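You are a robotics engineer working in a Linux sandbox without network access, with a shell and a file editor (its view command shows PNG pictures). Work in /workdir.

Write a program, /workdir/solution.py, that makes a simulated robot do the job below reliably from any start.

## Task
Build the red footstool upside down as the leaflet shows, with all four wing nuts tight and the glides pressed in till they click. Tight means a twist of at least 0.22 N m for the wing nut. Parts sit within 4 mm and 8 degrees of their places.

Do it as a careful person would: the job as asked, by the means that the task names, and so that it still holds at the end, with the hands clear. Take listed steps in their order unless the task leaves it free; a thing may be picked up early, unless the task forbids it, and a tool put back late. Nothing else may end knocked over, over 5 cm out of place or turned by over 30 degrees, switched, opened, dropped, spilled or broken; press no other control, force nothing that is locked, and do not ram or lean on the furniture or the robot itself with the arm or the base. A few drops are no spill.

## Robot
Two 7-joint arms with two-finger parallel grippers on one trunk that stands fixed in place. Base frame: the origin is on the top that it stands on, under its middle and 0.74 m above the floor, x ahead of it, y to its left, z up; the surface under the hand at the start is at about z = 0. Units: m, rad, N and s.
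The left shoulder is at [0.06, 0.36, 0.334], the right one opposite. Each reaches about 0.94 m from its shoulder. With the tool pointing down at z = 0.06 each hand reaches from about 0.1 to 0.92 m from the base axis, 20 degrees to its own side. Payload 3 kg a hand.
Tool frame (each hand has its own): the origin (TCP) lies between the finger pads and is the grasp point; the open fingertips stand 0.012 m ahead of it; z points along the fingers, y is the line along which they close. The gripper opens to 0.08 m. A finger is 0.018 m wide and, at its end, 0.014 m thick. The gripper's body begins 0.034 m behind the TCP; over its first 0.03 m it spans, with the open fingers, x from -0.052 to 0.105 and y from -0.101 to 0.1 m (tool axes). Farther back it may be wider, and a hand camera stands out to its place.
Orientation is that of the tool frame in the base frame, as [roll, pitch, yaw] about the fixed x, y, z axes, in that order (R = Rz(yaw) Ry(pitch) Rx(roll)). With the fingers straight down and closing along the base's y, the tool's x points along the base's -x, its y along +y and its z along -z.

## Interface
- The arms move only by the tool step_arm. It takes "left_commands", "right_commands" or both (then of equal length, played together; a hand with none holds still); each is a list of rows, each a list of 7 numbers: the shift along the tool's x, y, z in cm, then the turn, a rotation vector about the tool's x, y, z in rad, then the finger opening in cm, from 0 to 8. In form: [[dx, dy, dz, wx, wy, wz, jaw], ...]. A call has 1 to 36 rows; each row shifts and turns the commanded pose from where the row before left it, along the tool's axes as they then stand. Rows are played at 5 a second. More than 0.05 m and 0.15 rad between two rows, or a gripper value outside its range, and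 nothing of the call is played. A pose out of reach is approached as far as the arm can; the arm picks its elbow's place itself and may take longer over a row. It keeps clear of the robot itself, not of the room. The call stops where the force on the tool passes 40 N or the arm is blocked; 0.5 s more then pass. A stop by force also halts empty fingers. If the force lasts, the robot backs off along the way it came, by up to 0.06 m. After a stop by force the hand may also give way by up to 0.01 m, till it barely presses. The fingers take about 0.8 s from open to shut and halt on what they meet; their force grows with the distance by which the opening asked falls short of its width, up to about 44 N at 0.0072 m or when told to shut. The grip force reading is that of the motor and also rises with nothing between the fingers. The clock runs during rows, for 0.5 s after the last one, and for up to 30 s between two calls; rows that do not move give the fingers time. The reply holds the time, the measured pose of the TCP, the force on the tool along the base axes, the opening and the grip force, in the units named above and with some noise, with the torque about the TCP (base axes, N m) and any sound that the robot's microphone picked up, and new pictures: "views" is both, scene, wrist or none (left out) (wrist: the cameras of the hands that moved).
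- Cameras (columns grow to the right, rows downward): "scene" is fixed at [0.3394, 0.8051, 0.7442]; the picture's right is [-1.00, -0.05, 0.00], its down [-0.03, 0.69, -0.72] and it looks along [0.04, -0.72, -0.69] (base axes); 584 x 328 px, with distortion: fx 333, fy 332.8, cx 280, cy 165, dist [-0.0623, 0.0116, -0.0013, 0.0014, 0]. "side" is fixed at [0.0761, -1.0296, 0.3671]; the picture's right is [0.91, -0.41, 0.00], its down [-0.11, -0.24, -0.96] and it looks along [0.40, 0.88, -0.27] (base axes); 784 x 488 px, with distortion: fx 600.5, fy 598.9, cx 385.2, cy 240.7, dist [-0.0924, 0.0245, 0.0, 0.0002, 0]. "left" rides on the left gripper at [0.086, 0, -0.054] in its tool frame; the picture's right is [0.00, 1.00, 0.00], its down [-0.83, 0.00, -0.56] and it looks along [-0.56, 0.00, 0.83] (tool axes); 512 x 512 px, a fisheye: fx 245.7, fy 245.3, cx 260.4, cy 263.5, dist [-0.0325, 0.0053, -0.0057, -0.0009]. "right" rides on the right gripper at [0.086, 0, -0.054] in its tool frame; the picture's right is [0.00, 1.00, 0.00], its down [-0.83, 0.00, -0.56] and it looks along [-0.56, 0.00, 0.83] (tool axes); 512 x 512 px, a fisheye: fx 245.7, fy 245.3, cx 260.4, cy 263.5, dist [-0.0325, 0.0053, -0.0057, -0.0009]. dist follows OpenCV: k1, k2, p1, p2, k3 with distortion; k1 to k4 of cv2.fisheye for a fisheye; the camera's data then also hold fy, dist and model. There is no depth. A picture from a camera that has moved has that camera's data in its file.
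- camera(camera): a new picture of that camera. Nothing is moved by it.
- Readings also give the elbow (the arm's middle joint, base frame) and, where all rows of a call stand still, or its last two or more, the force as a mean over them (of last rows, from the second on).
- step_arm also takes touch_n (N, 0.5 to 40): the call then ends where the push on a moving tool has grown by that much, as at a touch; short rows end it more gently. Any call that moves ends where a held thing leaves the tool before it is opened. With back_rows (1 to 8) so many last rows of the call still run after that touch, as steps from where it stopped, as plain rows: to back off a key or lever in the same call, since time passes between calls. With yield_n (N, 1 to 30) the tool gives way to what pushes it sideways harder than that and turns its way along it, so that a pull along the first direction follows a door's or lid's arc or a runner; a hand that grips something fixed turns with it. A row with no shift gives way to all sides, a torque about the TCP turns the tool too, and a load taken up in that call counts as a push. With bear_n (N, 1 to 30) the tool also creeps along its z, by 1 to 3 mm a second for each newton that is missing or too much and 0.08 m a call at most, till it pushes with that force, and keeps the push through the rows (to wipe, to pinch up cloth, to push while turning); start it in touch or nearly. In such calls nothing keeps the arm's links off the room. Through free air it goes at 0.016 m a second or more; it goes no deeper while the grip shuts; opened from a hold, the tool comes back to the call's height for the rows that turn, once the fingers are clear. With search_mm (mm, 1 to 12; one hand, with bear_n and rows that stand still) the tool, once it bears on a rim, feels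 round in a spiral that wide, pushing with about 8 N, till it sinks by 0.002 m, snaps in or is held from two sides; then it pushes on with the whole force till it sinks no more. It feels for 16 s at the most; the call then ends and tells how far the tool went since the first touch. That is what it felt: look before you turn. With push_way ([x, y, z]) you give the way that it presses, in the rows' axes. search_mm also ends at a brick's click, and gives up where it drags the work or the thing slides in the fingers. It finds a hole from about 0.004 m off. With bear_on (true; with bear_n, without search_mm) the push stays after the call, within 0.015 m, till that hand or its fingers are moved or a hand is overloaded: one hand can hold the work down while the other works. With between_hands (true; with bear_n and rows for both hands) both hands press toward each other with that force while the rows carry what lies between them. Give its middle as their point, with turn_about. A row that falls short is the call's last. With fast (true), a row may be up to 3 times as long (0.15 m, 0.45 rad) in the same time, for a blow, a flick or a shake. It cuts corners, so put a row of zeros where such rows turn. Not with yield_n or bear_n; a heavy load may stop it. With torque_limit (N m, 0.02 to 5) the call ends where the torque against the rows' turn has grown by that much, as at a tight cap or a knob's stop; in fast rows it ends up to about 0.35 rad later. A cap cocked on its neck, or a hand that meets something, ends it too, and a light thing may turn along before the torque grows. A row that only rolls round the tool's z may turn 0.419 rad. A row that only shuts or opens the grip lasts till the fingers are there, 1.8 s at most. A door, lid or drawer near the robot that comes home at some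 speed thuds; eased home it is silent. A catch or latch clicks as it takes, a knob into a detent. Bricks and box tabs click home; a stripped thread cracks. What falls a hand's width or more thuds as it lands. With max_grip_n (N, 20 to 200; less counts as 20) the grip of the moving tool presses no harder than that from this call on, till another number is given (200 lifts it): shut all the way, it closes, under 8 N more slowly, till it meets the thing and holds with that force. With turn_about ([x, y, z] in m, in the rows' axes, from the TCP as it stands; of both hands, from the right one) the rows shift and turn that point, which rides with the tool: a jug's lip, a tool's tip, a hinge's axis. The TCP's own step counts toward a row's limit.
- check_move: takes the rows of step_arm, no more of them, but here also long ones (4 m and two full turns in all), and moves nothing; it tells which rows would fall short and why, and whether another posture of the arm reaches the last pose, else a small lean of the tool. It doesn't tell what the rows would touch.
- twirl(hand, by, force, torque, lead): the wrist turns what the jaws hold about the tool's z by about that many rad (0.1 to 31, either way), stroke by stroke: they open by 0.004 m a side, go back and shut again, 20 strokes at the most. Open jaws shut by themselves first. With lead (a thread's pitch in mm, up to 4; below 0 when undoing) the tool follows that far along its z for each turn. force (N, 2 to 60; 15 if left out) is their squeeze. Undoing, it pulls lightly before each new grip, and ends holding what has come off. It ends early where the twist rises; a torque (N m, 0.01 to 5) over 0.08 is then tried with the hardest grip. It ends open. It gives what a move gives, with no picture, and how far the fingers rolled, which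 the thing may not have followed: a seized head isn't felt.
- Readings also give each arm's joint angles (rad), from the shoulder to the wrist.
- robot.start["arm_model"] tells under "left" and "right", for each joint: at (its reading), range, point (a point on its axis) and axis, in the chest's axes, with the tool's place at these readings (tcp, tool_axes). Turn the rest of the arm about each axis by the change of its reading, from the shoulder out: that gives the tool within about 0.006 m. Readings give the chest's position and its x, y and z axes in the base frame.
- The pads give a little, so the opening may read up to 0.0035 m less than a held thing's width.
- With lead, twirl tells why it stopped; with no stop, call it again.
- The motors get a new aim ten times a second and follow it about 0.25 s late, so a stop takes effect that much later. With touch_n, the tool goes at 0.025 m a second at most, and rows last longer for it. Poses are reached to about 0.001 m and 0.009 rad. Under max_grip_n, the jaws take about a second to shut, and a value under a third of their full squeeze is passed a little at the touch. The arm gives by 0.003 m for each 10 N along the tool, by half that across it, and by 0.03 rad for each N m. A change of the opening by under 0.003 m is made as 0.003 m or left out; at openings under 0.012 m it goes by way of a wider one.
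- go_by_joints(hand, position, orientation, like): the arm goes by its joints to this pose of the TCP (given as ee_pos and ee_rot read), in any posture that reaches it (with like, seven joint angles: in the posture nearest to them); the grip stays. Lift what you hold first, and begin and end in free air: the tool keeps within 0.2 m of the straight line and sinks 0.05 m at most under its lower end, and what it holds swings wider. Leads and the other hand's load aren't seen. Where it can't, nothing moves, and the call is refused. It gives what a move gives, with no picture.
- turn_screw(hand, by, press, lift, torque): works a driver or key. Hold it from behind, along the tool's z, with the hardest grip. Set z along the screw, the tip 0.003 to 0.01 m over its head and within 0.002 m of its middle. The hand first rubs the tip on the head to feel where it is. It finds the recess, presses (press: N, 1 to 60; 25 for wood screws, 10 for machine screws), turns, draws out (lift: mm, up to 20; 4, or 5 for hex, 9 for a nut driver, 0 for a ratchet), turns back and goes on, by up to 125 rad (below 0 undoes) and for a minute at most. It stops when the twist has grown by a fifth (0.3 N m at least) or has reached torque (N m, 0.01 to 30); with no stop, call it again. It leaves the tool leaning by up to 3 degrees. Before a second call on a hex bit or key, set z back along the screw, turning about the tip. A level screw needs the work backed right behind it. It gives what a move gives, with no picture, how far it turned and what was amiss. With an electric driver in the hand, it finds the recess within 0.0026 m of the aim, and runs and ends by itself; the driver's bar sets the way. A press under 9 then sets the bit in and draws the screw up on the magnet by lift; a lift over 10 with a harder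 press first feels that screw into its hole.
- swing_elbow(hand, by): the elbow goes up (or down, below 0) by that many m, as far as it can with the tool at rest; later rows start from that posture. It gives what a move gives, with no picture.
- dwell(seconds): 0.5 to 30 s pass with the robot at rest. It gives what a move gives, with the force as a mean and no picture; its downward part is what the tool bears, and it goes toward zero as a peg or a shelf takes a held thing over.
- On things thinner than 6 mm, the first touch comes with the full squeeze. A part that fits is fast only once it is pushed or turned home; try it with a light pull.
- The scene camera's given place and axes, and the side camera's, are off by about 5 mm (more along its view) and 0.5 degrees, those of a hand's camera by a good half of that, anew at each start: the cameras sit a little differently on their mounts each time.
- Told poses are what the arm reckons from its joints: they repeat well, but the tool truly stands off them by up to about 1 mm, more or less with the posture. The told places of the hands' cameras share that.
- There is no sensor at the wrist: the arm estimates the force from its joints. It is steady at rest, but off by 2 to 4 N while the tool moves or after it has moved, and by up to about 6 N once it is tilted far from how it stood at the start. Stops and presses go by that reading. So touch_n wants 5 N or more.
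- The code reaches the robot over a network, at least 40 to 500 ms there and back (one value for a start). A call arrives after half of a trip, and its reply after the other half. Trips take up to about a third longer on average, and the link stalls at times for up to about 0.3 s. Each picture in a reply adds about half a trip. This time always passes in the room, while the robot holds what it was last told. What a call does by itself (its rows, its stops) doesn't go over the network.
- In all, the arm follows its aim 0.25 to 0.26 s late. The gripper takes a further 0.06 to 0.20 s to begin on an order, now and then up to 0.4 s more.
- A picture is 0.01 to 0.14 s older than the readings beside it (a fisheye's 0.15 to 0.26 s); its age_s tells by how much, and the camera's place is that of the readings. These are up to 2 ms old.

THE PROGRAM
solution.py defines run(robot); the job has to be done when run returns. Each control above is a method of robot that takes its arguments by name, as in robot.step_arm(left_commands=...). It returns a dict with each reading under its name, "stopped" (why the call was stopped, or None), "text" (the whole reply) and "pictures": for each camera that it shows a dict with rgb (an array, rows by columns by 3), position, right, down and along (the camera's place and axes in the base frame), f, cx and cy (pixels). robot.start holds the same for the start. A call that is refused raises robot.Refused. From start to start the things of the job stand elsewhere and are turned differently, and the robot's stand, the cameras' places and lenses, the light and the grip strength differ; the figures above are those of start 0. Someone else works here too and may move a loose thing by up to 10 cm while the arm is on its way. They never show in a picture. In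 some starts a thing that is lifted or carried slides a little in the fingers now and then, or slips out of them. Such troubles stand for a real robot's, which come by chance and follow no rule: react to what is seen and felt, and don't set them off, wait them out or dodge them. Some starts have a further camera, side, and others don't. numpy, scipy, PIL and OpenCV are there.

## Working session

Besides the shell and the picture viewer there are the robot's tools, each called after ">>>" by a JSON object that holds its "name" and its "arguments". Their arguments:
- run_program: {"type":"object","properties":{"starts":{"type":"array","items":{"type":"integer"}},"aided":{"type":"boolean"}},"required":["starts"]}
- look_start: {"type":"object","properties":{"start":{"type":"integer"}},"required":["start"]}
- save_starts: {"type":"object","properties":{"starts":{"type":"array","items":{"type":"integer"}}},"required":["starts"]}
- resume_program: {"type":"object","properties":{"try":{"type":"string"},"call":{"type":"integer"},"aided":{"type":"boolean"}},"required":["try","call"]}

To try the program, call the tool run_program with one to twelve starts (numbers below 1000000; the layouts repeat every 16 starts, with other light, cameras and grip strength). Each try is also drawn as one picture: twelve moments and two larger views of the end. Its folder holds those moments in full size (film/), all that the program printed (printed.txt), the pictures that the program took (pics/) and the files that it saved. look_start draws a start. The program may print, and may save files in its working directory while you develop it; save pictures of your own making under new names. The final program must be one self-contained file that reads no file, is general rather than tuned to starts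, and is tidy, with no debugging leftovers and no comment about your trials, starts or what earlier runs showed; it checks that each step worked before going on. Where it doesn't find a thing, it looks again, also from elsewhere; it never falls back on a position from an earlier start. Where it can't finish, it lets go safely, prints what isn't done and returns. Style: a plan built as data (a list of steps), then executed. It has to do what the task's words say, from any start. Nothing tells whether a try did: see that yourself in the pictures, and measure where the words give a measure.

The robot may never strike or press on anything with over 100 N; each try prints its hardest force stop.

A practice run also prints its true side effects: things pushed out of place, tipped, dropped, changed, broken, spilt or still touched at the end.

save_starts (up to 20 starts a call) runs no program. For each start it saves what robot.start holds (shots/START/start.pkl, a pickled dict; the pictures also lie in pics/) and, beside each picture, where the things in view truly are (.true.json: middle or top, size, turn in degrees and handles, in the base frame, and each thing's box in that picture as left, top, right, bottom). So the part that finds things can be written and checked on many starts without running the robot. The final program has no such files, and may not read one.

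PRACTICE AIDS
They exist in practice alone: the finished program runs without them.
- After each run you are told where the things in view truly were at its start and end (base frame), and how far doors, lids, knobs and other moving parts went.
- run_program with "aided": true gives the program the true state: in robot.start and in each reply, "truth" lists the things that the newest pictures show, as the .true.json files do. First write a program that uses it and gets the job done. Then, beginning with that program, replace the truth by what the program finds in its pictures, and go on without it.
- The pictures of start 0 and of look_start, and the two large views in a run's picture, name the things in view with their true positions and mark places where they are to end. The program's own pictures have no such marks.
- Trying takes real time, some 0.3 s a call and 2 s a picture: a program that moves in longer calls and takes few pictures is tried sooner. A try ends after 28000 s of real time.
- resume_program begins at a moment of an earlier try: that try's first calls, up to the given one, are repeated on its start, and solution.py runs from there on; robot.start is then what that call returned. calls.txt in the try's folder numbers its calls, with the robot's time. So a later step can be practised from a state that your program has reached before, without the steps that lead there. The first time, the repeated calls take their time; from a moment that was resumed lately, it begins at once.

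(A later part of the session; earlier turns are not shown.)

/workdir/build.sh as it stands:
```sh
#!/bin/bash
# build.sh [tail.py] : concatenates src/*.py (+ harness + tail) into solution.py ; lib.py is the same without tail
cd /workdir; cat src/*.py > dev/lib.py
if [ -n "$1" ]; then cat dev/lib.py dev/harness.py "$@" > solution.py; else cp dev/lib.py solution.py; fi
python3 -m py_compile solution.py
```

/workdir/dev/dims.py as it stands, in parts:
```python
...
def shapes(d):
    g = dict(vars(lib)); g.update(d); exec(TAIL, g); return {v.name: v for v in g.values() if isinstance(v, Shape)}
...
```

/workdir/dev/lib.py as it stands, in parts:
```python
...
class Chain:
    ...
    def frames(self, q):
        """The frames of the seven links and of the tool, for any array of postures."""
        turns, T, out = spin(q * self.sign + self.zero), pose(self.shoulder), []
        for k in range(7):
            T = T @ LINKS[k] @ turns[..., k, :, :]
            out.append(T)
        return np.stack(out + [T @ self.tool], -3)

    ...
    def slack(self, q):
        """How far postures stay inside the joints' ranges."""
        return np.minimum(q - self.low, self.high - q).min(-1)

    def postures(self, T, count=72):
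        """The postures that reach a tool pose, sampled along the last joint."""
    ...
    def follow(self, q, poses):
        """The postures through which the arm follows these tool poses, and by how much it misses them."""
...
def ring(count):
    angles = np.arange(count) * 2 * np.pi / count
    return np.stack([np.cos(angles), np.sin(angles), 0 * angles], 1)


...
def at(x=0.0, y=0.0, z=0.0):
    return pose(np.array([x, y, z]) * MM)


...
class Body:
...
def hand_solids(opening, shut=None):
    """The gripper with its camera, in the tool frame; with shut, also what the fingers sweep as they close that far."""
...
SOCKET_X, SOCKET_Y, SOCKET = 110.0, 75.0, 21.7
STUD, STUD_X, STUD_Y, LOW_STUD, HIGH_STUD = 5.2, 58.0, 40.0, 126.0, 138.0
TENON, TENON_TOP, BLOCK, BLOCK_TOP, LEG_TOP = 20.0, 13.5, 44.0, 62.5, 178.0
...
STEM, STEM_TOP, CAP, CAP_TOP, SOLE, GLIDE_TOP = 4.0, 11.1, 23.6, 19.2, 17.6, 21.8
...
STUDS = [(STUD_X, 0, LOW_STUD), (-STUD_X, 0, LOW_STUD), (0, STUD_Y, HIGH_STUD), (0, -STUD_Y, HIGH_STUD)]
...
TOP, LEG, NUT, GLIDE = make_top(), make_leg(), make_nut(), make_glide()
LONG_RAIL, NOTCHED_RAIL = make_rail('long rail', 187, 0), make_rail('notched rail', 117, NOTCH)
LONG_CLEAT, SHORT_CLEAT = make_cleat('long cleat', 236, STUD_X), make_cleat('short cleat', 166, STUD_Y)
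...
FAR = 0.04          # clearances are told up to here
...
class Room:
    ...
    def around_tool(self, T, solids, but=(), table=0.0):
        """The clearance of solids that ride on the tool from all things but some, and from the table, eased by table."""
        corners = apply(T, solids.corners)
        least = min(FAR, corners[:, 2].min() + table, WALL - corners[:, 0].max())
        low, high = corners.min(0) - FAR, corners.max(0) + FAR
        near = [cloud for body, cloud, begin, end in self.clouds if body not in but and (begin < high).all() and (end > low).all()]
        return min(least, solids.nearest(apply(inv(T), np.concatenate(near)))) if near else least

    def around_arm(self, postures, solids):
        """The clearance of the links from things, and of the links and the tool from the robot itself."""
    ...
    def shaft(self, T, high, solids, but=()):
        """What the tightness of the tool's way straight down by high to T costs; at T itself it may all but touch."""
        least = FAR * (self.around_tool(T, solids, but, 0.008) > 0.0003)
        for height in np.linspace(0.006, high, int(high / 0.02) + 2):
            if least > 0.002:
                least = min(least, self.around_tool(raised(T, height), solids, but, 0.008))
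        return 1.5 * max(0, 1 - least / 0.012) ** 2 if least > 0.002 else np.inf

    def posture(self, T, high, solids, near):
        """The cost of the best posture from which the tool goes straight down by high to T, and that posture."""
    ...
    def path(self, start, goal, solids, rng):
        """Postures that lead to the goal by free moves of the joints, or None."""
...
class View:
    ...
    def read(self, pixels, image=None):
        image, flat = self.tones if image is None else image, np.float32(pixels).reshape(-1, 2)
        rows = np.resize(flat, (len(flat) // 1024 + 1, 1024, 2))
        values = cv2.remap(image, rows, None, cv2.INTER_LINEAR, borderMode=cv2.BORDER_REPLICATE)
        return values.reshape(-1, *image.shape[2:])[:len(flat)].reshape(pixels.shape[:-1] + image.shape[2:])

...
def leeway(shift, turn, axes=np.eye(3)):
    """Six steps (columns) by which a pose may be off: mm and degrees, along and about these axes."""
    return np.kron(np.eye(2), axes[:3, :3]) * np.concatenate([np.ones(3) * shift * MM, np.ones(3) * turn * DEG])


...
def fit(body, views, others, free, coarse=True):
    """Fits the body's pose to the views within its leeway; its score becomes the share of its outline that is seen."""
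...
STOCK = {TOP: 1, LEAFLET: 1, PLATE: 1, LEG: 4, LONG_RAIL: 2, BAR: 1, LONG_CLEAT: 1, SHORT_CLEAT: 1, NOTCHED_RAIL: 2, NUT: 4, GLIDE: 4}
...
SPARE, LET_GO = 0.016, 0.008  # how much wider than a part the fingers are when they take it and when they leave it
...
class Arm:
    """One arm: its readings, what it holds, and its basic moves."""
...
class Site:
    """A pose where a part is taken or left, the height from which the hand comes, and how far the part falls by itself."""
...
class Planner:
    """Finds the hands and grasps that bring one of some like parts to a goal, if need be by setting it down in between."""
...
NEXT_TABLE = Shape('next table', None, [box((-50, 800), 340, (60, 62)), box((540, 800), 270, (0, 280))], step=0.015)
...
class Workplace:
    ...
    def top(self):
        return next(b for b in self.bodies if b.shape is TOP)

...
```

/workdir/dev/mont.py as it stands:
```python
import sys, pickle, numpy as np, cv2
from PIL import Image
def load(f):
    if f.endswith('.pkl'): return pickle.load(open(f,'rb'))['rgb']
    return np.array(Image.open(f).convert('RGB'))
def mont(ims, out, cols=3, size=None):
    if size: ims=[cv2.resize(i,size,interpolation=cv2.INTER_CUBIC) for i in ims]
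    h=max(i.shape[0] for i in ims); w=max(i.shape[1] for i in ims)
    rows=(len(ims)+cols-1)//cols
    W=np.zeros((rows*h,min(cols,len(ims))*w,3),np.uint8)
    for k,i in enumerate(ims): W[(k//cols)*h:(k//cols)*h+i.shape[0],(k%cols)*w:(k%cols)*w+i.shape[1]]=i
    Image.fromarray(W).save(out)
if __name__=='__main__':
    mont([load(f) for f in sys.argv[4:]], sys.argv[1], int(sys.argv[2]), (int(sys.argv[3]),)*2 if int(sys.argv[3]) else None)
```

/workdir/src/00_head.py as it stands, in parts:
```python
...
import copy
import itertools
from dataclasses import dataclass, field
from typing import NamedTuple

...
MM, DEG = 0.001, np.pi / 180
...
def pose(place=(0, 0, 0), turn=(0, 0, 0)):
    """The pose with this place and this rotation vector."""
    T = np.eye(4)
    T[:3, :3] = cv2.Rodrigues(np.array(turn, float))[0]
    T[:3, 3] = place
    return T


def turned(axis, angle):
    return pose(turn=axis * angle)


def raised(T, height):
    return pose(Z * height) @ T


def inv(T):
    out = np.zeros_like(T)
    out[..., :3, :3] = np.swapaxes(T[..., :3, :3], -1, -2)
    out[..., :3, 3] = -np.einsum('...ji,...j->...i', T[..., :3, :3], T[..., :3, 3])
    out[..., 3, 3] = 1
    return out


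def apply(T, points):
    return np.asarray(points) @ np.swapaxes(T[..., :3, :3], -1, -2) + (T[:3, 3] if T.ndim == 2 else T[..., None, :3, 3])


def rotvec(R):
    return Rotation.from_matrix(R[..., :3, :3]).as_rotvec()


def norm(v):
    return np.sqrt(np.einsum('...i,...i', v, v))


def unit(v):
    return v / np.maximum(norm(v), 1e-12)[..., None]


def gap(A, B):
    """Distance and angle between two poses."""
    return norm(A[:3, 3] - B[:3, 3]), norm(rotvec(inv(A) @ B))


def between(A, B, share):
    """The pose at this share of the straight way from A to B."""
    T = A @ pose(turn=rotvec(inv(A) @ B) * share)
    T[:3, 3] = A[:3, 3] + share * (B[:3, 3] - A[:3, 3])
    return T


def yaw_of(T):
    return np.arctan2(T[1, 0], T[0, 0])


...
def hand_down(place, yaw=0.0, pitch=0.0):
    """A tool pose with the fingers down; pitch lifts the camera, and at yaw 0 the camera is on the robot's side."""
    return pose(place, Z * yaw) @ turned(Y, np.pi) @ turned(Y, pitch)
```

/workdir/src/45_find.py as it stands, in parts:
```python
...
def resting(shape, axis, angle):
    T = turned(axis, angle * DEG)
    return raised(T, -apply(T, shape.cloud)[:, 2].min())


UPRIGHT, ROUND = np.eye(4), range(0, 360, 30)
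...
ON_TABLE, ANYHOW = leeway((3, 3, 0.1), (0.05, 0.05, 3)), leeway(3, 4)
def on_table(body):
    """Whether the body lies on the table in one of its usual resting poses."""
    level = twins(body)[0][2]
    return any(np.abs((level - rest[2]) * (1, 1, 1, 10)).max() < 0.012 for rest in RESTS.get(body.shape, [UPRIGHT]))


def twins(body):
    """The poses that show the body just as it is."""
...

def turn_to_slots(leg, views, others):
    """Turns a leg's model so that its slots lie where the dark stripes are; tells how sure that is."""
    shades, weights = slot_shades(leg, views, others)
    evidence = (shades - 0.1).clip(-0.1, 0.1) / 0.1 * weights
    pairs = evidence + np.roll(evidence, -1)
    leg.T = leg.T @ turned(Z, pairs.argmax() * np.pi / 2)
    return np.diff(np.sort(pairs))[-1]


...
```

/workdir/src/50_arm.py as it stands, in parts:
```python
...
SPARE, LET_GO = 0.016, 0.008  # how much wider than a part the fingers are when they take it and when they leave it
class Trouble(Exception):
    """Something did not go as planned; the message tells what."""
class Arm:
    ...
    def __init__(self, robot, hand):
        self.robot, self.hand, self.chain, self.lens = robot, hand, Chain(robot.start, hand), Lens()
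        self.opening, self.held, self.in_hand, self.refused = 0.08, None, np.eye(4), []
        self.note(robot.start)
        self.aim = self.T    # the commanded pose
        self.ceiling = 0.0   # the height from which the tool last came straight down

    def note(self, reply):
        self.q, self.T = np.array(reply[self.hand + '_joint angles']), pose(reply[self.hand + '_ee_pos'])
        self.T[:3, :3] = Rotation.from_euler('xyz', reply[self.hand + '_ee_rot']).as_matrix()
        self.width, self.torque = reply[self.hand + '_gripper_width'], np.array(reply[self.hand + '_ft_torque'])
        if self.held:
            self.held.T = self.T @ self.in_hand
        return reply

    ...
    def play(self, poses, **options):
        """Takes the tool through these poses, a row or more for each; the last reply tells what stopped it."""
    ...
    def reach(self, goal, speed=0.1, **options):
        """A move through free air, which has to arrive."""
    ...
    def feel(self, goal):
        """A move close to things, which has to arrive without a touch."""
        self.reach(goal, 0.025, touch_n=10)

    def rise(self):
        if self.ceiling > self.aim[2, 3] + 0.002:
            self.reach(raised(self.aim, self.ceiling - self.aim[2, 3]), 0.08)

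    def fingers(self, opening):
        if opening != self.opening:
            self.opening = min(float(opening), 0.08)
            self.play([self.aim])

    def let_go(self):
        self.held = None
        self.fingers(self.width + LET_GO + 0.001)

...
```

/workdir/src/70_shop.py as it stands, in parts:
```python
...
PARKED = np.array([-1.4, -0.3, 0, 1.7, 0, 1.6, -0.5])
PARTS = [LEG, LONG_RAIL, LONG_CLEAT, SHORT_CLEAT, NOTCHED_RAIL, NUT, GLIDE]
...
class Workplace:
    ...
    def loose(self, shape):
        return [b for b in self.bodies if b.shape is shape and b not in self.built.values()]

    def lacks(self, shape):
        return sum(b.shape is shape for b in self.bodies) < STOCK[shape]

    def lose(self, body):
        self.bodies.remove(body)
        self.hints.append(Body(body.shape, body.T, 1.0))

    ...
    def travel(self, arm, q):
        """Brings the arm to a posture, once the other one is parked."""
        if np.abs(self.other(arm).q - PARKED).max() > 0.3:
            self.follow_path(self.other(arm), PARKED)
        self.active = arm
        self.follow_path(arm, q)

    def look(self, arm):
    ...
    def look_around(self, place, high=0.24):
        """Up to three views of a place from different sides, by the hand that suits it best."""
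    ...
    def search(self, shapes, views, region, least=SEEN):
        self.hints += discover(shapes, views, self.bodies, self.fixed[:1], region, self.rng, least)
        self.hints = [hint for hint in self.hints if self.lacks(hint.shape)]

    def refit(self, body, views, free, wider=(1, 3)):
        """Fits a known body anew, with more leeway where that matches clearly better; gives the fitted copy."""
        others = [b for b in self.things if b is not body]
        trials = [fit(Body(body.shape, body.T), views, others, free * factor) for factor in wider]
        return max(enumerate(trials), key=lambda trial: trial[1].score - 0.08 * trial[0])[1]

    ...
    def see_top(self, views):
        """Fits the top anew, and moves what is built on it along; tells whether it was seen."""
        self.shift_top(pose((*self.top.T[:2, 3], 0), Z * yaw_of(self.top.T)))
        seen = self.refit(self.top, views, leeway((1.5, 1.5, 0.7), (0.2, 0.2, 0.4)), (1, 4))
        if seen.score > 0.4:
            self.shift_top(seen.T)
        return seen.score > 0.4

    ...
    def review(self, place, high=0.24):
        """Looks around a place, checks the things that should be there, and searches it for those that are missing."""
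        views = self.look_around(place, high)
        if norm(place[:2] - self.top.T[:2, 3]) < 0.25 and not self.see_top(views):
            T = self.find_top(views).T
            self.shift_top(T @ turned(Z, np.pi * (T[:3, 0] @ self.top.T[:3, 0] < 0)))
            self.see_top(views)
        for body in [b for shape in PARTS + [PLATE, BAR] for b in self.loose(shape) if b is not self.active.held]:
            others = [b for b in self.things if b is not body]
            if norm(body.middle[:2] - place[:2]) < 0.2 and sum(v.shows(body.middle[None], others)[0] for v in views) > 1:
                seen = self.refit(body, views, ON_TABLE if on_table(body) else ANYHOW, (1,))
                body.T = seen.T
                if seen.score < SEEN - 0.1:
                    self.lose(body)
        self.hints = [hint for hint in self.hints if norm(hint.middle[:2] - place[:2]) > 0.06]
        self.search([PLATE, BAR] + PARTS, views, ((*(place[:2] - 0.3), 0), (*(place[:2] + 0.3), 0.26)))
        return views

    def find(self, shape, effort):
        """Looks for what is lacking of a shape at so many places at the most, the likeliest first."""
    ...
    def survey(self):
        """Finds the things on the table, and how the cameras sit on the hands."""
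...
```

```bash
cd /workdir && cat > src/75_seats.py <<'EOF'


# ---------------------------------------------------------------- where the parts go

@dataclass(eq=False)
class Seat:
    """A place in the stool: the part that it takes, and its pose on the top or on the part in the base seat."""
    shape: Shape
    T: np.ndarray
    high: float            # the part is lowered from this far above it,
    entry: float           # meets the stool at this height,
    drops: tuple = (0.0,)  # and is let go at one of these
    turns: tuple = (0, 180)
    base: object = None


def seat_pose(x, y, z, yaw=0):
    return at(x, y, z) @ turned(Z, yaw * DEG)


LEG_FOOT, RAIL_FOOT, CLEAT_FOOT, CLEAT_RISE, CAUGHT = 55.0, 68.0, 104.0, 12.0, 4.0
ANY_TURN = tuple(range(0, 360, 12))
LEG_SEATS = [Seat(LEG, seat_pose(i * SOCKET_X, j * SOCKET_Y, LEG_FOOT, yaw), 0.04, 0.013, turns=(0,))
             for i, j, yaw in ((-1, -1, 0), (1, -1, 90), (1, 1, 180), (-1, 1, 270))]
LONG_RAIL_SEATS = [Seat(LONG_RAIL, seat_pose(0, s * SOCKET_Y, RAIL_FOOT), 0.18, 0.05, (0.0, 0.025)) for s in (-1, 1)]
NOTCHED_RAIL_SEATS = [Seat(NOTCHED_RAIL, seat_pose(s * SOCKET_X, 0, RAIL_FOOT, 90), 0.18, 0.05, (0.025, 0.032)) for s in (-1, 1)]
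LONG_CLEAT_SEATS = [Seat(LONG_CLEAT, seat_pose(0, 0, CLEAT_FOOT), 0.14, 0.022)]
SHORT_CLEAT_SEATS = [Seat(SHORT_CLEAT, seat_pose(0, 0, CLEAT_FOOT + CLEAT_RISE, 90), 0.13, 0.022)]
NUT_SEATS = [Seat(NUT, seat_pose(x, y, z - CAUGHT), 0.125, CAUGHT * MM, turns=ANY_TURN) for x, y, z in STUDS]
GLIDE_SEATS = [Seat(GLIDE, at(z=LEG_TOP - STEM_TOP), 0.035, STEM_TOP * MM, (0.004,), ANY_TURN, leg) for leg in LEG_SEATS]
EOF
cat > src/80_job.py <<'EOF'


# ---------------------------------------------------------------- taking parts and setting them in

HOPS = np.concatenate([np.zeros((2, 3)), ring(6)[[0, 3, 1, 4, 2, 5]] * 0.0013, ring(4) * 0.0025])
STANDS = {shape: [UPRIGHT] + [resting(shape, Y, angle) for angle in angles] for shape, angles in (
    (LEG, ()), (LONG_RAIL, (90, -90)), (NOTCHED_RAIL, (90, -90)), (LONG_CLEAT, ()), (SHORT_CLEAT, ()), (NUT, ()), (GLIDE, (50, 90)))}


class Builder(Workplace):
    """Moves parts from the table into the stool."""

    def __init__(self, robot):
        super().__init__(robot)
        self.mishaps, self.clicked, self.upset = [], set(), False

    def target(self, seat):
        return (self.built[seat.base] if seat.base else self.top).T @ seat.T

    def sits(self, body, seat):
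        T = inv(self.target(seat)) @ twins(body)[0]
        return any(np.less(gap(T, turned(Z, a * DEG)), (0.004, 0.2)).all() for a in seat.turns)

    def spots(self, shape):
        """Sites where a part may be set down to be taken anew: on free stretches of the table, a nut also on a leg."""
        xs, ys = np.arange(0.16, 0.62, 0.02), np.arange(self.ends[0] + 0.14, self.ends[1] - 0.14, 0.02)
        places = np.stack(np.meshgrid(xs, ys, [0]), -1).reshape(-1, 3)
        clouds = [apply(b.T, b.shape.cloud) for b in self.things if b is not self.active.held]
        tree = cKDTree(np.concatenate(clouds + [ring(60) * 0.13 + arm.chain.shoulder for arm in self.arms])[:, :2])
        near_base = np.min([norm((places - arm.chain.shoulder)[:, :2]) for arm in self.arms], 0) < 0.2
        worth, sites = tree.query(places[:, :2])[0].clip(max=0.15) - 0.08 * np.abs(places[:, 1]) - near_base, []
        for _ in range(5):
            place = places[worth.argmax()]
            worth[norm(places - place) < 0.15] = -2
            for rest, yaw in itertools.product(STANDS[shape], ROUND):
                T = pose(place, Z * yaw * DEG) @ pose(apply(rest, shape.middle) * (-1, -1, 0)) @ rest
                if tree.query(apply(T, shape.cloud[::9])[:, :2])[0].min() > 0.015:
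                    sites += [Site(T, drop=drop, cost=drop / 0.012 + 0.6 * (rest is not UPRIGHT))
                              for drop in ((0, 0.006, 0.012, 0.018) if shape is GLIDE else (0, 0.003))]
        if shape is NUT:
            sites += [Site(self.built[seat].T @ seat_pose(0, 0, LEG_TOP, yaw), cost=0.4) for seat in LEG_SEATS for yaw in ROUND]
        return sites

    def planner(self, bodies):
        return Planner({arm: self.room(arm) for arm in self.arms}, self.active, bodies, self.mishaps)

    def choose(self, seats):
        """The next move towards one of the seats; parts that lie awkwardly go first, while there is most room."""
        shape = seats[0].shape
        goals = [Site(self.target(seat) @ turned(Z, a * DEG), seat.high, drop, 10 * drop, seat=seat)
                 for seat in seats for a in seat.turns for drop in seat.drops]
        bodies = [self.active.held] if self.active.held else self.loose(shape)
        awkward = [b for b in bodies if twins(b)[0][2, 2] < 0.9]
        for group in awkward, [b for b in bodies if b not in awkward]:
            move = group and self.planner(group).best(goals, lambda: self.spots(shape))
            if move:
                return move
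        raise Trouble(f"no {shape.name} {'can be brought to its place' if bodies else 'is to be seen'}")

    def see(self, body, views):
        """Fits a loose part anew, which has to be about where it was."""
        free = ON_TABLE if on_table(body) else leeway(1.5, 1.5)
        seen = self.refit(body, views, free, 3 * free)
        if seen.score < 0.3:
            self.lose(body)
            raise Trouble(f'the {body.shape.name} is not where it was')
        if body.shape is LEG:
            turn_to_slots(seen, views, [b for b in self.things if b is not body], bias=0.5)
        body.T, body.score = seen.T, seen.score

    def see_held(self, arm, view):
        """Measures how the part sits in the fingers, where it may have slid."""
        seen = self.refit(arm.held, [view], leeway((1.5, 0.4, 1), (0.7, 1.5, 1.5), arm.T), leeway((5, 0.4, 5), (0.7, 7, 1.5), arm.T))
        if seen.score > 0.15:
            arm.held.T, arm.in_hand = seen.T, inv(arm.T) @ seen.T

    def take(self, move):
        """Takes a part and lifts it; tells False, with nothing done, where it stands too far from where it was thought to."""
        arm, grasp, site = move.arm, move.grasp, move.start.site
        body, site.body.T = site.body, site.T
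        arm.fingers(grasp.width + SPARE)
        self.travel(arm, move.start.posture)
        for high in (0.03, 0):
            self.see(body, [self.look(arm)])
            if np.greater(gap(body.T @ grasp.T, site.T @ grasp.T), (0.006, 0.15)).any():
                arm.rise()
                return False
            arm.feel(raised(body.T @ grasp.T, high))
        arm.fingers(0)
        if arm.empty or abs(arm.width + 0.001 - grasp.width) > 0.004:
            raise Trouble(f'the fingers missed the {body.shape.name}')
        arm.held, arm.in_hand = body, inv(grasp.T)
        arm.rise()
        self.see_held(arm, self.look(arm))
        return True

    def leave(self, arm, T):
        """Lets go of the held part, withdraws, and looks whether it stays in this pose."""
        body = arm.held
        arm.let_go()
        body.T = T
        arm.rise()
        return body, self.look(arm)

    def set_down(self, move):
        arm, site = move.arm, move.goal.site
        self.travel(arm, move.goal.posture)
        self.see_held(arm, self.look(arm))
        goal = site.T @ inv(arm.in_hand)
        arm.feel(raised(goal, site.drop + 0.008))
        arm.move(raised(goal, site.drop or -0.002), 0.006, touch_n=6)
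        body, view = self.leave(arm, site.T)
        self.see(body, [view])

    def put_aside(self):
        body = self.active.held
        move = self.planner([body]).best(self.spots(body.shape), list)
        if not move:
            raise Trouble(f'there is no room to set the {body.shape.name} down')
        self.set_down(move)

    def see_base(self, seat, view):
        """Fits anew what a seat belongs to."""
        seen = self.see_top([view])
        if seat.base:
            leg = self.refit(self.built[seat.base], [view], leeway((1.5, 1.5, 0.7), (0.7, 0.7, 1)))
            self.built[seat.base].T, seen = leg.T, leg.score > 0.4
        if not seen:
            raise Trouble('the stool is not where it was')

    def push_in(self, arm, goal, seat, drop):
        """Lowers the held part into its seat by feel; tells whether it went in."""
        for force in (8, 20):
            arm.move(raised(goal, drop or -0.002 - force / 3000), 0.008, touch_n=force)
            high = arm.T[2, 3] - goal[2, 3]
            if seat.shape is NUT:
                arm.move(raised(arm.aim, 0.007), 0.005, touch_n=7)
                return arm.T[2, 3] - goal[2, 3] - high < 0.003 and abs(high) < 0.006
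            if high < drop + 0.003 or high > seat.entry - 0.003:
                break
        return high < drop + 0.003

    def insert(self, move):
        """Brings the held part into a seat, unless what is seen above it calls for another plan."""
        arm, site, seat = move.arm, move.goal.site, move.goal.site.seat
        turn = inv(self.target(seat)) @ site.T

        def sight():
            view = self.look(arm)
            self.see_held(arm, view)
            self.see_base(seat, view)
            return self.target(seat) @ turn @ inv(arm.in_hand)

        self.travel(arm, move.goal.posture)
        goal = sight()
        if np.greater(gap(goal, site.T @ move.grasp.T), (0.005, 0.08)).any():
            return
        arm.reach(raised(goal, move.goal.high + site.drop))
        arm.feel(raised(goal, seat.entry + 0.008))
        for hop in HOPS:
            goal, clicks = pose(hop) @ sight(), arm.clicks
            arm.feel(raised(goal, seat.entry + 0.004))
            if self.push_in(arm, goal, seat, site.drop):
                self.clicked |= {seat} if arm.clicks > clicks else set()
                body, view = self.leave(arm, self.target(seat) @ turn)
                self.see_base(seat, view)
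                body.T = self.target(seat) @ turn
                return self.see(body, [view])
            arm.reach(raised(goal, seat.entry + 0.008), 0.03)
        arm.rise()
        self.mishaps.append(site.T @ move.grasp.T)
        self.put_aside()
        raise Trouble(f'the {seat.shape.name} does not go in')

    def set_in(self, seats):
        """Fills one of the seats, and gives that seat once its part has been seen in it."""
        shape = seats[0].shape
        for attempt in range(10):
            if not self.active.held:
                for body, seat in itertools.product(self.loose(shape), seats):
                    if self.sits(body, seat):
                        self.built[seat] = body
                        return seat
                if self.lacks(shape) and not (attempt and self.loose(shape)):
                    self.find(shape, 3 if self.loose(shape) else 8)
                    continue
            move = self.choose(seats)
            if move.arm.held or self.take(move):
                (self.insert if move.goal.site.seat else self.set_down)(move)
        raise Trouble(f'the {shape.name} does not get to its place')

    def lay_out(self, shapes):
        """Finds the top and the parts, and makes sure of the side on which each leg has its slots."""
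        views = self.survey()
        for shape in PARTS:
            self.find(shape, 2)
        for leg in self.loose(LEG):
            if turn_to_slots(leg, views, self.things) < 0.6:
                turn_to_slots(leg, views + self.look_around(leg.middle), self.things)
        return shapes[0]

    def recover(self):
        """After trouble: frees the hand, withdraws it, and looks what has become of the things around it."""
        arm, self.upset = self.active, False
        place = arm.T[:3, 3]
        if arm.held and arm.empty:
            self.lose(arm.held)
            arm.held = None
        elif arm.width > arm.opening + 0.002 and not arm.held:
            arm.let_go()
        if arm.ceiling > place[2] + 0.01:
            self.mishaps.append(arm.aim)
        arm.rise()
        if self.bodies:
            self.review(place)

    def stand_back(self):
        """Sets down what a hand still holds, and parks both arms."""
        if self.active.held:
            self.put_aside()
        self.travel(self.active, PARKED)
EOF
cat > src/85_nuts.py <<'EOF'


# ---------------------------------------------------------------- work with an empty hand: the wing nuts and the glides

TIGHT = 0.42       # N m as the arm reckons it, well above what is asked for
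WRIST_GIVE = 0.03  # rad for each N m


class Chore(NamedTuple):
    cost: float
    opening: float
    poses: list


def orbit(centre, yaw, pitch):
    """Twelve tool poses that take the shut fingertips clockwise round an upright axis, while the hand sways above them."""
    level, out = hand_down(centre, yaw), []
    for way in apply(turned(Z, 15 * DEG), ring(12)):
        aside = np.sign(way) * (0.009, 0.014, 0) + 0.0098 * way
        out.append(level @ pose(aside, np.cross(Z, aside) / 0.16) @ turned(Y, pitch) @ pose(-0.012 * Z))
    return out


def cranks(foot):
    return [Chore(abs(pitch) / 30, 0, orbit(foot + Z * (0.011 + abs(pitch) * 1e-4), yaw * DEG, pitch * DEG))
            for yaw in range(0, 360, 6) for pitch in (0, 10, 20, -15)]


def strokes(foot, wings):
    """Turns of the hand with the jaws across the wings; the more it is ahead of them, the more its shutting turns the nut."""
    out = []
    for ahead, pitch, half, sweep in itertools.product(range(0, 56, 6), (0, 12, 24, -15), (0, 180), (0, 12, 24, 36, 48)):
        yaws = wings + (half - ahead - np.arange(0, sweep + 1, 12)) * DEG
        poses = [hand_down(foot + Z * (0.018 + abs(pitch) * 1e-4), yaw, pitch * DEG) for yaw in yaws]
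        out.append(Chore(abs(pitch) / 60 + 0.4 * (ahead > 45) + max(0, 75 - ahead - sweep) / 18, 0.04, poses))
    return out


class Fitter(Builder):
    """Tightens and presses home what has been set in."""

    def prepare(self, chores, seat):
        """Picks a cheap chore that a hand has room for, and brings that hand above its first pose."""
        rooms, but, best = {arm: self.room(arm) for arm in self.arms}, [self.built[seat]], (np.inf,)
        for chore in sorted(chores, key=lambda c: c.cost):
            if chore.cost + 0.3 > best[0]:
                break
            solids, first, least = hand_solids(chore.opening), chore.poses[0], FAR
            for T in chore.poses[::-1]:
                least = min(least, rooms[self.active].around_tool(T, solids, but)) if least > 0.003 else least
            cost = chore.cost + 150 * max(0, 0.008 - least) + rooms[self.active].shaft(first, seat.high, solids, but) if least > 0.003 else np.inf
            for arm, room in rooms.items() if cost < best[0] else ():
                strain, q = room.posture(first, seat.high, solids, arm.q)
                total = cost + strain + 0.4 * (arm is not self.active) + self.shunned(first)
                if total < best[0]:
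                    way, miss = arm.chain.follow(q, [raised(first, seat.high / 2)] + chore.poses)
                    if miss < 0.001 and arm.chain.slack(way).min() > 0.04 and room.around_arm(way, solids).min() > 0.002:
                        best = total, arm, chore, q
        if len(best) == 1:
            raise Trouble(f'no hand has room at the {seat.shape.name}')
        _, arm, chore, q = best
        arm.fingers(chore.opening)
        self.travel(arm, q)
        return arm, chore

    def shunned(self, T):
        return sum(np.less(gap(T, mishap), (0.05, 0.3)).all() for mishap in self.mishaps)

    def foot(self, seat):
        """Where a wing nut stands once it is tight."""
        return apply(self.target(seat), Z * (CAUGHT + CLEAT_FOOT + CLEAT_RISE - LOW_STUD) * MM)

    def see_nut(self, arm, seat):
        """Looks how far a wing nut is on its stud, and how its wings stand."""
        nut, view = self.built[seat], self.look(arm)
        self.see_base(seat, view)
        others, T = [b for b in self.things if b is not nut], self.target(seat)
        T = raised(T, np.clip(nut.T[2, 3], self.foot(seat)[2], T[2, 3]) - T[2, 3])
        seen = max((fit(Body(NUT, T @ turned(Z, a * DEG)), [view], others, leeway((0.6, 0.6, 2), (0.5, 0.5, 8)))
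                    for a in range(0, 180, 20)), key=lambda b: b.score)
        nut.T, nut.score = seen.T, seen.score
        if seen.score < 0.25:
            raise Trouble('the wing nut is not to be seen on its stud')

    def close_in(self, arm, seat, poses, foot):
        """Comes down close over poses that were planned for a nut's foot, and gives them for where that is now."""
        for _ in range(2):
            if arm.T[2, 3] > poses[0][2, 3] + 0.05:
                self.see_base(seat, self.look(arm))
                arm.reach(raised(pose(self.foot(seat) - foot) @ poses[0], arm.aim[2, 3] - poses[0][2, 3]))
        arm.feel(raised(pose(self.foot(seat) - foot) @ poses[0], 0.035))
        self.see_nut(arm, seat)
        return [pose(self.foot(seat) - foot) @ T for T in poses]

    def spin_down(self, seat):
        """Spins a wing nut down its stud with the fingertips, till it stalls twice at one place."""
        foot = self.foot(seat)
        arm, chore = self.prepare(cranks(foot), seat)
        for _ in range(8):
            poses = self.close_in(arm, seat, chore.poses, foot)
            wings = self.built[seat].T[:3, 0]
            ways = unit(np.array([apply(T, 0.012 * Z) for T in poses]) - self.foot(seat))
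            k, stalls = np.abs(ways @ wings).argmin(), 0
            arm.feel(raised(poses[k], 0.03))
            arm.feel(poses[k])
            while stalls < 2 and arm.play([poses[(k + j) % 12] for j in range(1, 37 if not stalls else 5)], touch_n=10)['stopped']:
                k, stalls = np.argmin([gap(T, arm.aim)[0] for T in poses]) - 1, stalls + 1
                arm.move(poses[k], 0.03)
            arm.reach(raised(arm.aim, 0.03), 0.05)
            if stalls == 2:
                self.see_nut(arm, seat)
                return arm.rise()
        raise Trouble('the wing nut does not come down')

    def stroke(self, seat):
        """Turns a wing nut on by its wings as far as there is room; tells whether it has become tight."""
        foot = self.foot(seat)
        arm, chore = self.prepare(strokes(foot, yaw_of(self.built[seat].T)), seat)
        poses = self.close_in(arm, seat, chore.poses, foot)
        arm.feel(poses[0])

        def twist(T):
            arm.play([T] * 3)
            return (arm.torque[2] + rotvec(arm.T @ inv(T))[2] / WRIST_GIVE) / 2

        idle, twists = twist(poses[0]), [0]
        arm.fingers(0)
        for T in [poses[0]] * 2 + [between(A, B, s) for A, B in zip(poses, poses[1:]) for s in (1 / 3, 2 / 3, 1)]:
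            twists.append(twist(T) - idle)
            if min(twists[-2:]) > TIGHT:
                break
        arm.fingers(chore.opening)
        arm.reach(raised(arm.aim, 0.035), 0.05)
        self.see_nut(arm, seat)
        arm.rise()
        return min(twists[-2:]) > TIGHT

    def tighten(self, seats):
        for _ in range(3):
            self.spin_down(seats[0])
            if any(self.stroke(seats[0]) for _ in range(4)):
                return seats[0]
        raise Trouble('the wing nut does not get tight')

    def press(self, seats):
        """Presses a glide home with the shut fingertips, unless it has clicked already."""
        seat = seats[0]
        if seat not in self.clicked:
            head = apply(self.target(seat), Z * (GLIDE_TOP * MM + 0.012))
            arm, chore = self.prepare([Chore(0, 0, [hand_down(head, yaw * DEG)]) for yaw in ROUND], seat)
            before, clicks = self.target(seat), arm.clicks
            self.see_base(seat, self.look(arm))
            goal = pose((self.target(seat) - before)[:3, 3]) @ chore.poses[0]
            arm.feel(raised(goal, 0.008))
            arm.move(raised(goal, -0.016), 0.006, touch_n=32)
            arm.rise()
            if arm.clicks == clicks:
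                raise Trouble('the glide did not click')
        return seat
EOF
cat > src/90_plan.py <<'EOF'


# ---------------------------------------------------------------- the plan

class Step(NamedTuple):
    """Its action does the work at one of the targets that are left, checks it, and gives that target."""
    words: str
    action: object
    targets: list


PLAN = [
    Step('find the top and the parts', Fitter.lay_out, [TOP]),
    Step('set the legs into the sockets, slots inward', Fitter.set_in, LEG_SEATS),
    Step('slide the long rails into the slots', Fitter.set_in, LONG_RAIL_SEATS),
    Step('slide the notched rails into the slots, notch up', Fitter.set_in, NOTCHED_RAIL_SEATS),
    Step('lay the long cleat over its studs', Fitter.set_in, LONG_CLEAT_SEATS),
    Step('lay the short cleat over its studs', Fitter.set_in, SHORT_CLEAT_SEATS),
    Step('start the wing nuts on the studs', Fitter.set_in, NUT_SEATS),
    Step('tighten the wing nuts', Fitter.tighten, NUT_SEATS),
    Step('set the glides into the legs', Fitter.set_in, GLIDE_SEATS),
    Step('press the glides till they click', Fitter.press, GLIDE_SEATS),
]
LAST_STEP = Step('take the hands clear', Fitter.stand_back, [PARKED])
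PATIENCE = 8  # how much trouble one step may meet


def carry_out(shop, step):
    """Does a step, with a new start after each trouble; tells whether it is done."""
    left = list(step.targets)
    for _ in range(len(left) + PATIENCE):
        try:
            if shop.upset:
                shop.recover()
            done = step.action(shop, left)
            left = [target for target in left if target is not done]
        except Trouble as trouble:
            print(f'{step.words}: {trouble}')
            shop.upset = True
        if not left:
            return True
    return False


def run(robot):
    shop = Fitter(robot)
    undone = list(itertools.dropwhile(lambda step: carry_out(shop, step), PLAN))
    if not carry_out(shop, LAST_STEP):
        undone.append(LAST_STEP)
    print('Not done: ' + '; '.join(step.words for step in undone) if undone else 'The footstool is built.')
EOF
python3 - <<'EOF'
import re
def sub(path, a, b):
    s=open(path).read(); assert a in s, (path,a); open(path,'w').write(s.replace(a,b))
sub('src/80_job.py','''    def stand_back(self):
        """Sets down what a hand still holds, and parks both arms."""
        if self.active.held:
            self.put_aside()
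        self.travel(self.active, PARKED)
''','''    def stand_back(self, postures):
        """Sets down what a hand still holds, and parks both arms."""
        if self.active.held:
            self.put_aside()
        self.travel(self.active, postures[0])
        return postures[0]
''')
sub('src/70_shop.py','''    def refit(self, body, views, free, wider=(1, 3)):
        """Fits a known body anew, with more leeway where that matches clearly better; gives the fitted copy."""
        others = [b for b in self.things if b is not body]
        trials = [fit(Body(body.shape, body.T), views, others, free * factor) for factor in wider]
''','''    def refit(self, body, views, *leeways):
        """Fits a known body anew, with a later leeway only where that matches clearly better; gives the fitted copy."""
        others = [b for b in self.things if b is not body]
        trials = [fit(Body(body.shape, body.T), views, others, free) for free in leeways]
''')
sub('src/70_shop.py','''self.refit(self.top, views, leeway((1.5, 1.5, 0.7), (0.2, 0.2, 0.4)), (1, 4))''','''self.refit(self.top, views, leeway((1.5, 1.5, 0.7), (0.2, 0.2, 0.4)), leeway((6, 6, 0.7), (0.2, 0.2, 2)))''')
sub('src/70_shop.py','''ON_TABLE if on_table(body) else ANYHOW, (1,))''','''ON_TABLE if on_table(body) else ANYHOW)''')
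sub('src/45_find.py','''def turn_to_slots(leg, views, others):
    """Turns a leg's model so that its slots lie where the dark stripes are; tells how sure that is."""''','''def turn_to_slots(leg, views, others, bias=0.0):
    """Turns a leg's model so that its slots lie where the dark stripes are, with a bias to stay; tells how sure that is."""''')
sub('src/45_find.py','''pairs = evidence + np.roll(evidence, -1)''','''pairs = evidence + np.roll(evidence, -1) + (bias, 0, 0, 0)''')
sub('src/50_arm.py','''        self.note(robot.start)
''','''        self.clicks = 0      # how many it has heard
        self.note(robot.start)
''')
sub('src/50_arm.py','''        if self.held:
            self.held.T = self.T @ self.in_hand
''','''        self.clicks += bool(re.search('heard.*(snap|click)', reply.get('text', '')))
        if self.held:
            self.held.T = self.T @ self.in_hand
''')
sub('src/00_head.py','import itertools\n','import itertools\nimport re\n')
EOF
./build.sh; cat dev/t_detect.py dev/all_detect.sh
```

```text
import sys; sys.path.insert(0,'/workdir/dev')
from dv import *
class FakeRobot:
    def __init__(s,n): s.start=pickle.load(open(f'/workdir/shots/{n%16}/start.pkl','rb'))
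def detect(n):
    views,lenses=survey(n); shop=Workplace(FakeRobot(n)); it=iter(views)
    shop.look_from=lambda arm,q: next(it); lib.balance=lambda v: None
    t=time.process_time(); shop.survey()
    return views,shop,time.process_time()-t
def report(n,bodies):
    out=[]; used=set()
    for t in truth(n):
        c=[b for b in bodies if b.shape is SH[t['name']] and norm(b.middle-t['centre'])<0.008]
        if not c: out.append(f"MISSING {t['name']} {t['centre']} {t['tilt']}"); continue
        b=c[0]; used.add(b); per={LEG:360,GLIDE:1e-6}.get(b.shape,180)*DEG
        e=wrap(yaw_of(b.T)-t['yaw']*DEG,per)/DEG; tilt=np.arccos(b.T[2,2].clip(-1,1))/DEG
        if (abs(e)>4 and t['tilt']==0) or abs(tilt-t['tilt'])>3: out.append(f"YAW {t['name']} {t['centre']} {e:.0f} tilt {tilt:.0f}/{t['tilt']}")
    for s,k in STOCK.items():
        have=[b for b in bodies if b.shape is s]
        if len(have)<k: out.append(f'lack {s.name} {k-len(have)}')
        out+=[f'FALSE {s.name} {b.middle} {b.score:.2f}' for b in have if b not in used and s not in (NUT,GLIDE,LEAFLET,PLATE,BAR)]
    return out
if __name__=='__main__':
  for n in map(int,sys.argv[1:]):
    views,shop,ts=detect(n); bodies=shop.bodies
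    print(n,f'{ts:.0f}s min',min((round(b.score,2),b.shape.name) for b in bodies),report(n,bodies),'glides',[f'{b.score:.2f}'+(f'/{np.arccos(b.T[2,2].clip(-1,1))/DEG:.0f}' if b.T[2,2]<.999 else '') for b in bodies if b.shape is GLIDE],'hints',[(h.shape.name,h.middle.round(2).tolist(),round(h.score,2)) for h in sorted(shop.hints,key=lambda h:-h.score)[:2]],flush=True)
    pickle.dump([(b.shape.name,b.T,b.score) for b in bodies],open(f'/workdir/data/found{n}.pkl','wb'))
cd /workdir; ./build.sh; export OMP_NUM_THREADS=1 OPENBLAS_NUM_THREADS=1; (python3 dev/t_detect.py 0 1 2 3 5 6 7 8 > /tmp/o1 2>&1 &  python3 dev/t_detect.py 9 10 11 12 13 14 15 17 4 > /tmp/o2 2>&1; wait); cat /tmp/o1 /tmp/o2 | sed 's/array//g'
```

```bash
cd /workdir && cat > dev/t_plan.py <<'EOF'
import sys; sys.path.insert(0,'/workdir/dev')
from dv import *
BYNAME={s.name:s for s in STOCK}
class FakeRobot:
    def __init__(s,n): s.start=pickle.load(open(f'/workdir/shots/{n%16}/start.pkl','rb'))
def swing(arm,q):
    arm.q=q; arm.T=arm.aim=arm.chain.frames(q)[7]; arm.swings=getattr(arm,'swings',0)+1
    if arm.held: arm.held.T=arm.T@arm.in_hand
    return True
def fingers(arm,o): arm.opening=o; arm.width=o
Arm.swing=swing; Arm.fingers=fingers
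def shop_of(n):
    shop=Fitter(FakeRobot(n))
    shop.bodies=[Body(BYNAME[k],T,s) for k,T,s in pickle.load(open(f'/workdir/data/found{n}.pkl','rb'))]
    shop.fixed[1:]=[Body(NEXT_TABLE, pose((0, y + 0.22 * np.sign(y), 0))) for y in (-0.72,0.72)]
    for a in shop.arms: a.swing(PARKED)
    return shop
def describe(m):
    g=m.grasp.T; s=m.goal.site
    return f"{m.arm.hand[0]}{m.cost:.1f} x{g[0,3]*1000:.0f} z{g[2,3]*1000:.0f} p{np.degrees(np.arctan2(g[2,0],-g[2,2])):.0f}"+(f' d{s.drop*1000:.0f}' if s.drop else '')+('' if s.seat else f' SPOT tilt{np.degrees(np.arccos(s.T[2,2].clip(-1,1))):.0f} z{s.T[2,3]*1000:.0f}')
def do(shop,m):
    arm,b=m.arm,m.start.site.body; b.T=m.start.site.T
    arm.fingers(m.grasp.width+SPARE); shop.travel(arm,m.start.posture)
    arm.fingers(m.grasp.width); arm.held,arm.in_hand=b,inv(m.grasp.T); b.T=arm.T@arm.in_hand
    try: shop.travel(arm,m.goal.posture)
    finally:
        arm.held=None; b.T=m.goal.site.T; arm.fingers(m.grasp.width+LET_GO)
        if m.goal.site.seat: shop.built[m.goal.site.seat]=b
def fill(shop,seats,force=True):
    out=[]
    for _ in range(len(seats)+4):
        free=[s for s in seats if s not in shop.built]
        if not free: break
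        try:
            m=shop.choose(free); out.append(describe(m)); do(shop,m)
        except Trouble as e:
            loose=shop.loose(seats[0].shape)
            out.append(f'!!{e} {[b.T[:3,3].round(2).tolist() for b in loose]}')
            if free[0] not in shop.built:
                b=loose[0] if loose else Body(seats[0].shape,np.eye(4)); b.T=shop.target(free[0]); shop.built[free[0]]=b
                if not loose: shop.bodies.append(b)
    return out
def chore(shop,chores,seat):
    try:
        arm,c=shop.prepare(chores,seat); T=inv(shop.top.T)@c.poses[0]
        return f'{arm.hand[0]}{c.cost:.1f} y{np.degrees(np.arctan2(-T[1,1],T[0,1])):.0f} p{np.degrees(np.arcsin(T[2,0])):.0f} n{len(c.poses)}'
    except Trouble as e: return f'!!{e}'
if __name__=='__main__':
  for n in map(int,sys.argv[1:]):
    shop=shop_of(n); print('layout',n)
    for step in PLAN[1:]:
        t=time.time()
        if step.action is Fitter.set_in: out=fill(shop,step.targets)
        elif step.action is Fitter.tighten:
            out=[]
            for s in step.targets:
                foot=shop.foot(s); out.append(chore(shop,cranks(foot),s)); shop.built[s].T[2,3]=foot[2]
                out.append(chore(shop,strokes(foot,shop.rng.uniform(0,3.14)),s))
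        else: out=[chore(shop,[Chore(0,0,[hand_down(apply(shop.target(s),Z*(GLIDE_TOP*MM+0.012)),y*DEG)]) for y in ROUND],s) for s in step.targets]
        print(f'  {step.targets[0].shape.name} {time.time()-t:.0f}s:',' | '.join(out),flush=True)
EOF
export OMP_NUM_THREADS=1 OPENBLAS_NUM_THREADS=1; timeout 550 python3 dev/t_plan.py 14 0 2>&1 | tail -30
```

```text
layout 14
  leg 4s: l0.6 x0 z169 p-0 | l0.4 x0 z169 p-0 | l0.6 x0 z169 p-0 | l3.0 x0 z169 p50
  long rail 2s: r1.2 x-22 z41 p-0 | r1.0 x-22 z41 p-0
  notched rail 8s: r2.3 x-36 z51 p10 d32 | r3.1 x-36 z51 p10 d32
  long cleat 1s: l1.5 x20 z13 p-0
  short cleat 0s: l0.4 x0 z13 p-0
  wing nut 9s: r2.0 x0 z14 p-10 | r1.7 x0 z13 p-0 | r2.4 x0 z15 p-10 | l3.4 x0 z16 p30
  wing nut 14s: l0.0 y-179 p7 n12 | r3.2 y-164 p-0 n2 | r0.0 y175 p7 n12 | r0.0 y157 p0 n4 | r0.0 y-119 p7 n12 | r2.2 y-52 p-0 n2 | r0.0 y-47 p7 n12 | r2.0 y-177 p24 n1
  glide 4s: r1.1 x0 z24 p-0 d4 | r2.1 x0 z26 p-20 d4 | r2.1 x1 z26 p20 d4 | l1.6 x0 z26 p20 d4
  glide 0s: l0.0 y1 p-0 n1 | l0.0 y1 p-0 n1 | l0.0 y1 p-0 n1 | l0.0 y1 p-0 n1
layout 0
  leg 7s: l0.3 x0 z169 p-0 | l0.5 x0 z169 p-0 | r0.7 x0 z169 p-0 | r8.3 x4 z100 p90 SPOT tilt0 z0 | r1.5 x0 z169 p20
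  long rail 1s: r0.8 x22 z41 p-0 | r1.1 x-22 z41 p-0
  notched rail 7s: r2.1 x-36 z51 p10 d32 | l4.4 x-36 z51 p10 d32
  long cleat 3s: l3.0 x-26 z14 p10 | !!the left arm finds no free path [[0.25, -0.35, 0.0]]
  short cleat 10s: l4.6 x32 z14 p10 SPOT tilt0 z0 | l0.5 x0 z13 p-0
  wing nut 5s: l0.7 x0 z13 p-0 | r1.9 x0 z15 p-0 | r1.5 x0 z14 p-10 | r1.2 x0 z15 p-0
  wing nut 12s: r0.0 y2 p7 n12 | r3.7 y-148 p12 n1 | r0.0 y-178 p7 n12 | r1.1 y87 p-15 n2 | r0.0 y98 p7 n12 | r0.2 y67 p12 n5 | r0.0 y68 p7 n12 | r0.2 y-77 p0 n4
  glide 3s: r0.6 x0 z24 p-0 d4 | r1.9 x0 z24 p-0 d4 | r0.8 x0 z25 p-10 d4 | r1.9 x0 z27 p30 d4
  glide 0s: r0.0 y-179 p-0 n1 | r0.0 y-179 p-0 n1 | r0.0 y-179 p-0 n1 | r0.0 y-179 p-0 n1
```

```bash
cd /workdir && cat > dev/t_yaws.py <<'EOF'
import sys; sys.path.insert(0,'/workdir/dev')
from t_plan import *
shop=shop_of(14)
for step in PLAN[1:7]:
    for s,b in zip(step.targets,shop.loose(step.targets[0].shape)): b.T=shop.target(s); shop.built[s]=b
room=shop.room(shop.active)
print(' '*22+''.join(f'{a:<10d}' for a in range(0,360,40)))
for s in NUT_SEATS[::2]:
    foot=shop.foot(s)
    for op in (0.04,0.0):
      for pitch in (-30,-20,-10,0,10,20,30,40):
        sol=hand_solids(op); row=''
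        for a in range(0,360,4):
            yaw=yaw_of(shop.top.T)+a*DEG
            poses=[hand_down(foot+Z*(0.018+abs(pitch)*1e-4),yaw,pitch*DEG)] if op else orbit(foot+Z*(0.011+abs(pitch)*1e-4),yaw,pitch*DEG)
            c=min(room.around_tool(T,sol,[shop.built[s]]) for T in poses)
            ch='.' if c<0.003 else str(min(9,int(c/MM)))
            if ch!='.' and room.shaft(poses[0],0.125,sol,[shop.built[s]])==np.inf: ch='-'
            row+=ch
        print(f'{s.T[0,3]*1000:3.0f} open{op*1000:3.0f} pitch{pitch:4d} ',row)
EOF
export OMP_NUM_THREADS=1 OPENBLAS_NUM_THREADS=1; timeout 550 python3 dev/t_yaws.py
```

```text
                      0         40        80        120       160       200       240       280       320       
 58 open 40 pitch -30  ..........................................................................................
 58 open 40 pitch -20  ...54.................................................................................45..
 58 open 40 pitch -10  9995................3555555.....................................5555553................599
 58 open 40 pitch   0  994.............66666666665................49994................56666666666.............49
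 58 open 40 pitch  10  ..............355555555553................5999995................355555555553.............
 58 open 40 pitch  20  .........................................457999754........................................
 58 open 40 pitch  30  .............................................4............................................
 58 open 40 pitch  40  ..........................................................................................
 58 open  0 pitch -30  ..........................................................................................
 58 open  0 pitch -20  ..........................................................................................
 58 open  0 pitch -10  65.......................................................................................5
 58 open  0 pitch   0  ...................34466...........................................66443..................
 58 open  0 pitch  10  ............................................565...........................................
 58 open  0 pitch  20  ..........................................................................................
 58 open  0 pitch  30  ..........................................................................................
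 58 open  0 pitch  40  ..........................................................................................
  0 open 40 pitch -30  6666.3..............399993..............336666........66663...................5666........
  0 open 40 pitch -20  555555555............3994............555555555........5555564..............5655555........
  0 open 40 pitch -10  555555555553..........33..........355555555555........555554................455555........
  0 open 40 pitch   0  66666666666664..................46666666666666.......366664..................466663.......
  0 open 40 pitch  10  555555555555554................45555555555555555555555553..........33..........35555555555
  0 open 40 pitch  20  5555555555555564..............565555555555555555555555............3994............55555555
  0 open 40 pitch  30  6543..34666663...................5666543...456666.3..............399993..............33666
  0 open 40 pitch  40  ................................................................333..333..................
  0 open  0 pitch -30  ..........................................................................................
  0 open  0 pitch -20  ...3563................................3653..............66..................66...........
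  0 open  0 pitch -10  ..66666666..........................66666666............66....................66..........
  0 open  0 pitch   0  ..6666666666......................6666666666...........36......................63.........
  0 open  0 pitch  10  5666666666666....................6666666666665445555446..........................644444443
  0 open  0 pitch  20  66666666666666..................66666666666666643563................................365346
  0 open  0 pitch  30  ...................................................................55.....................
  0 open  0 pitch  40  ..........................................................................................
```

```bash
cd /workdir && cat > /tmp/dbg.py <<'EOF'
import sys; sys.path.insert(0,'/workdir/dev')
from t_plan import *
shop=shop_of(0)
for step in PLAN[1:4]:
    for s,b in zip(step.targets,shop.loose(step.targets[0].shape)): b.T=shop.target(s); shop.built[s]=b
print(shop.top.T[:3,3],yaw_of(shop.top.T)/DEG, shop.loose(LONG_CLEAT)[0].T[:3,3], yaw_of(shop.loose(LONG_CLEAT)[0].T)/DEG)
m=shop.choose(LONG_CLEAT_SEATS); print(describe(m), m.start.posture, m.goal.posture)
try: do(shop,m)
except Trouble as e: print(e, m.arm.q, m.arm.swings)
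shop=shop_of(14)
for b in shop.loose(LEG): print(b.T[:3,3], b.T[:3,2])
EOF
python3 /tmp/dbg.py
```

```text
[ 0.37  -0.058  0.   ] -88.53344966034656 [ 0.246 -0.347  0.   ] 115.14466417000229
l2.6 x-26 z14 p-10 [ 0.981  1.28   0.728  0.82  -0.673  1.4   -2.768] [ 1.002 -0.103 -0.121  2.435  0.154  0.677 -0.779]
[0.191 0.446 0.   ] [ 0. -0.  1.]
[ 0.47   0.434 -0.   ] [0. 0. 1.]
[ 0.61   0.327 -0.   ] [ 0. -0.  1.]
[ 0.535  0.182 -0.   ] [-0.  0.  1.]
```

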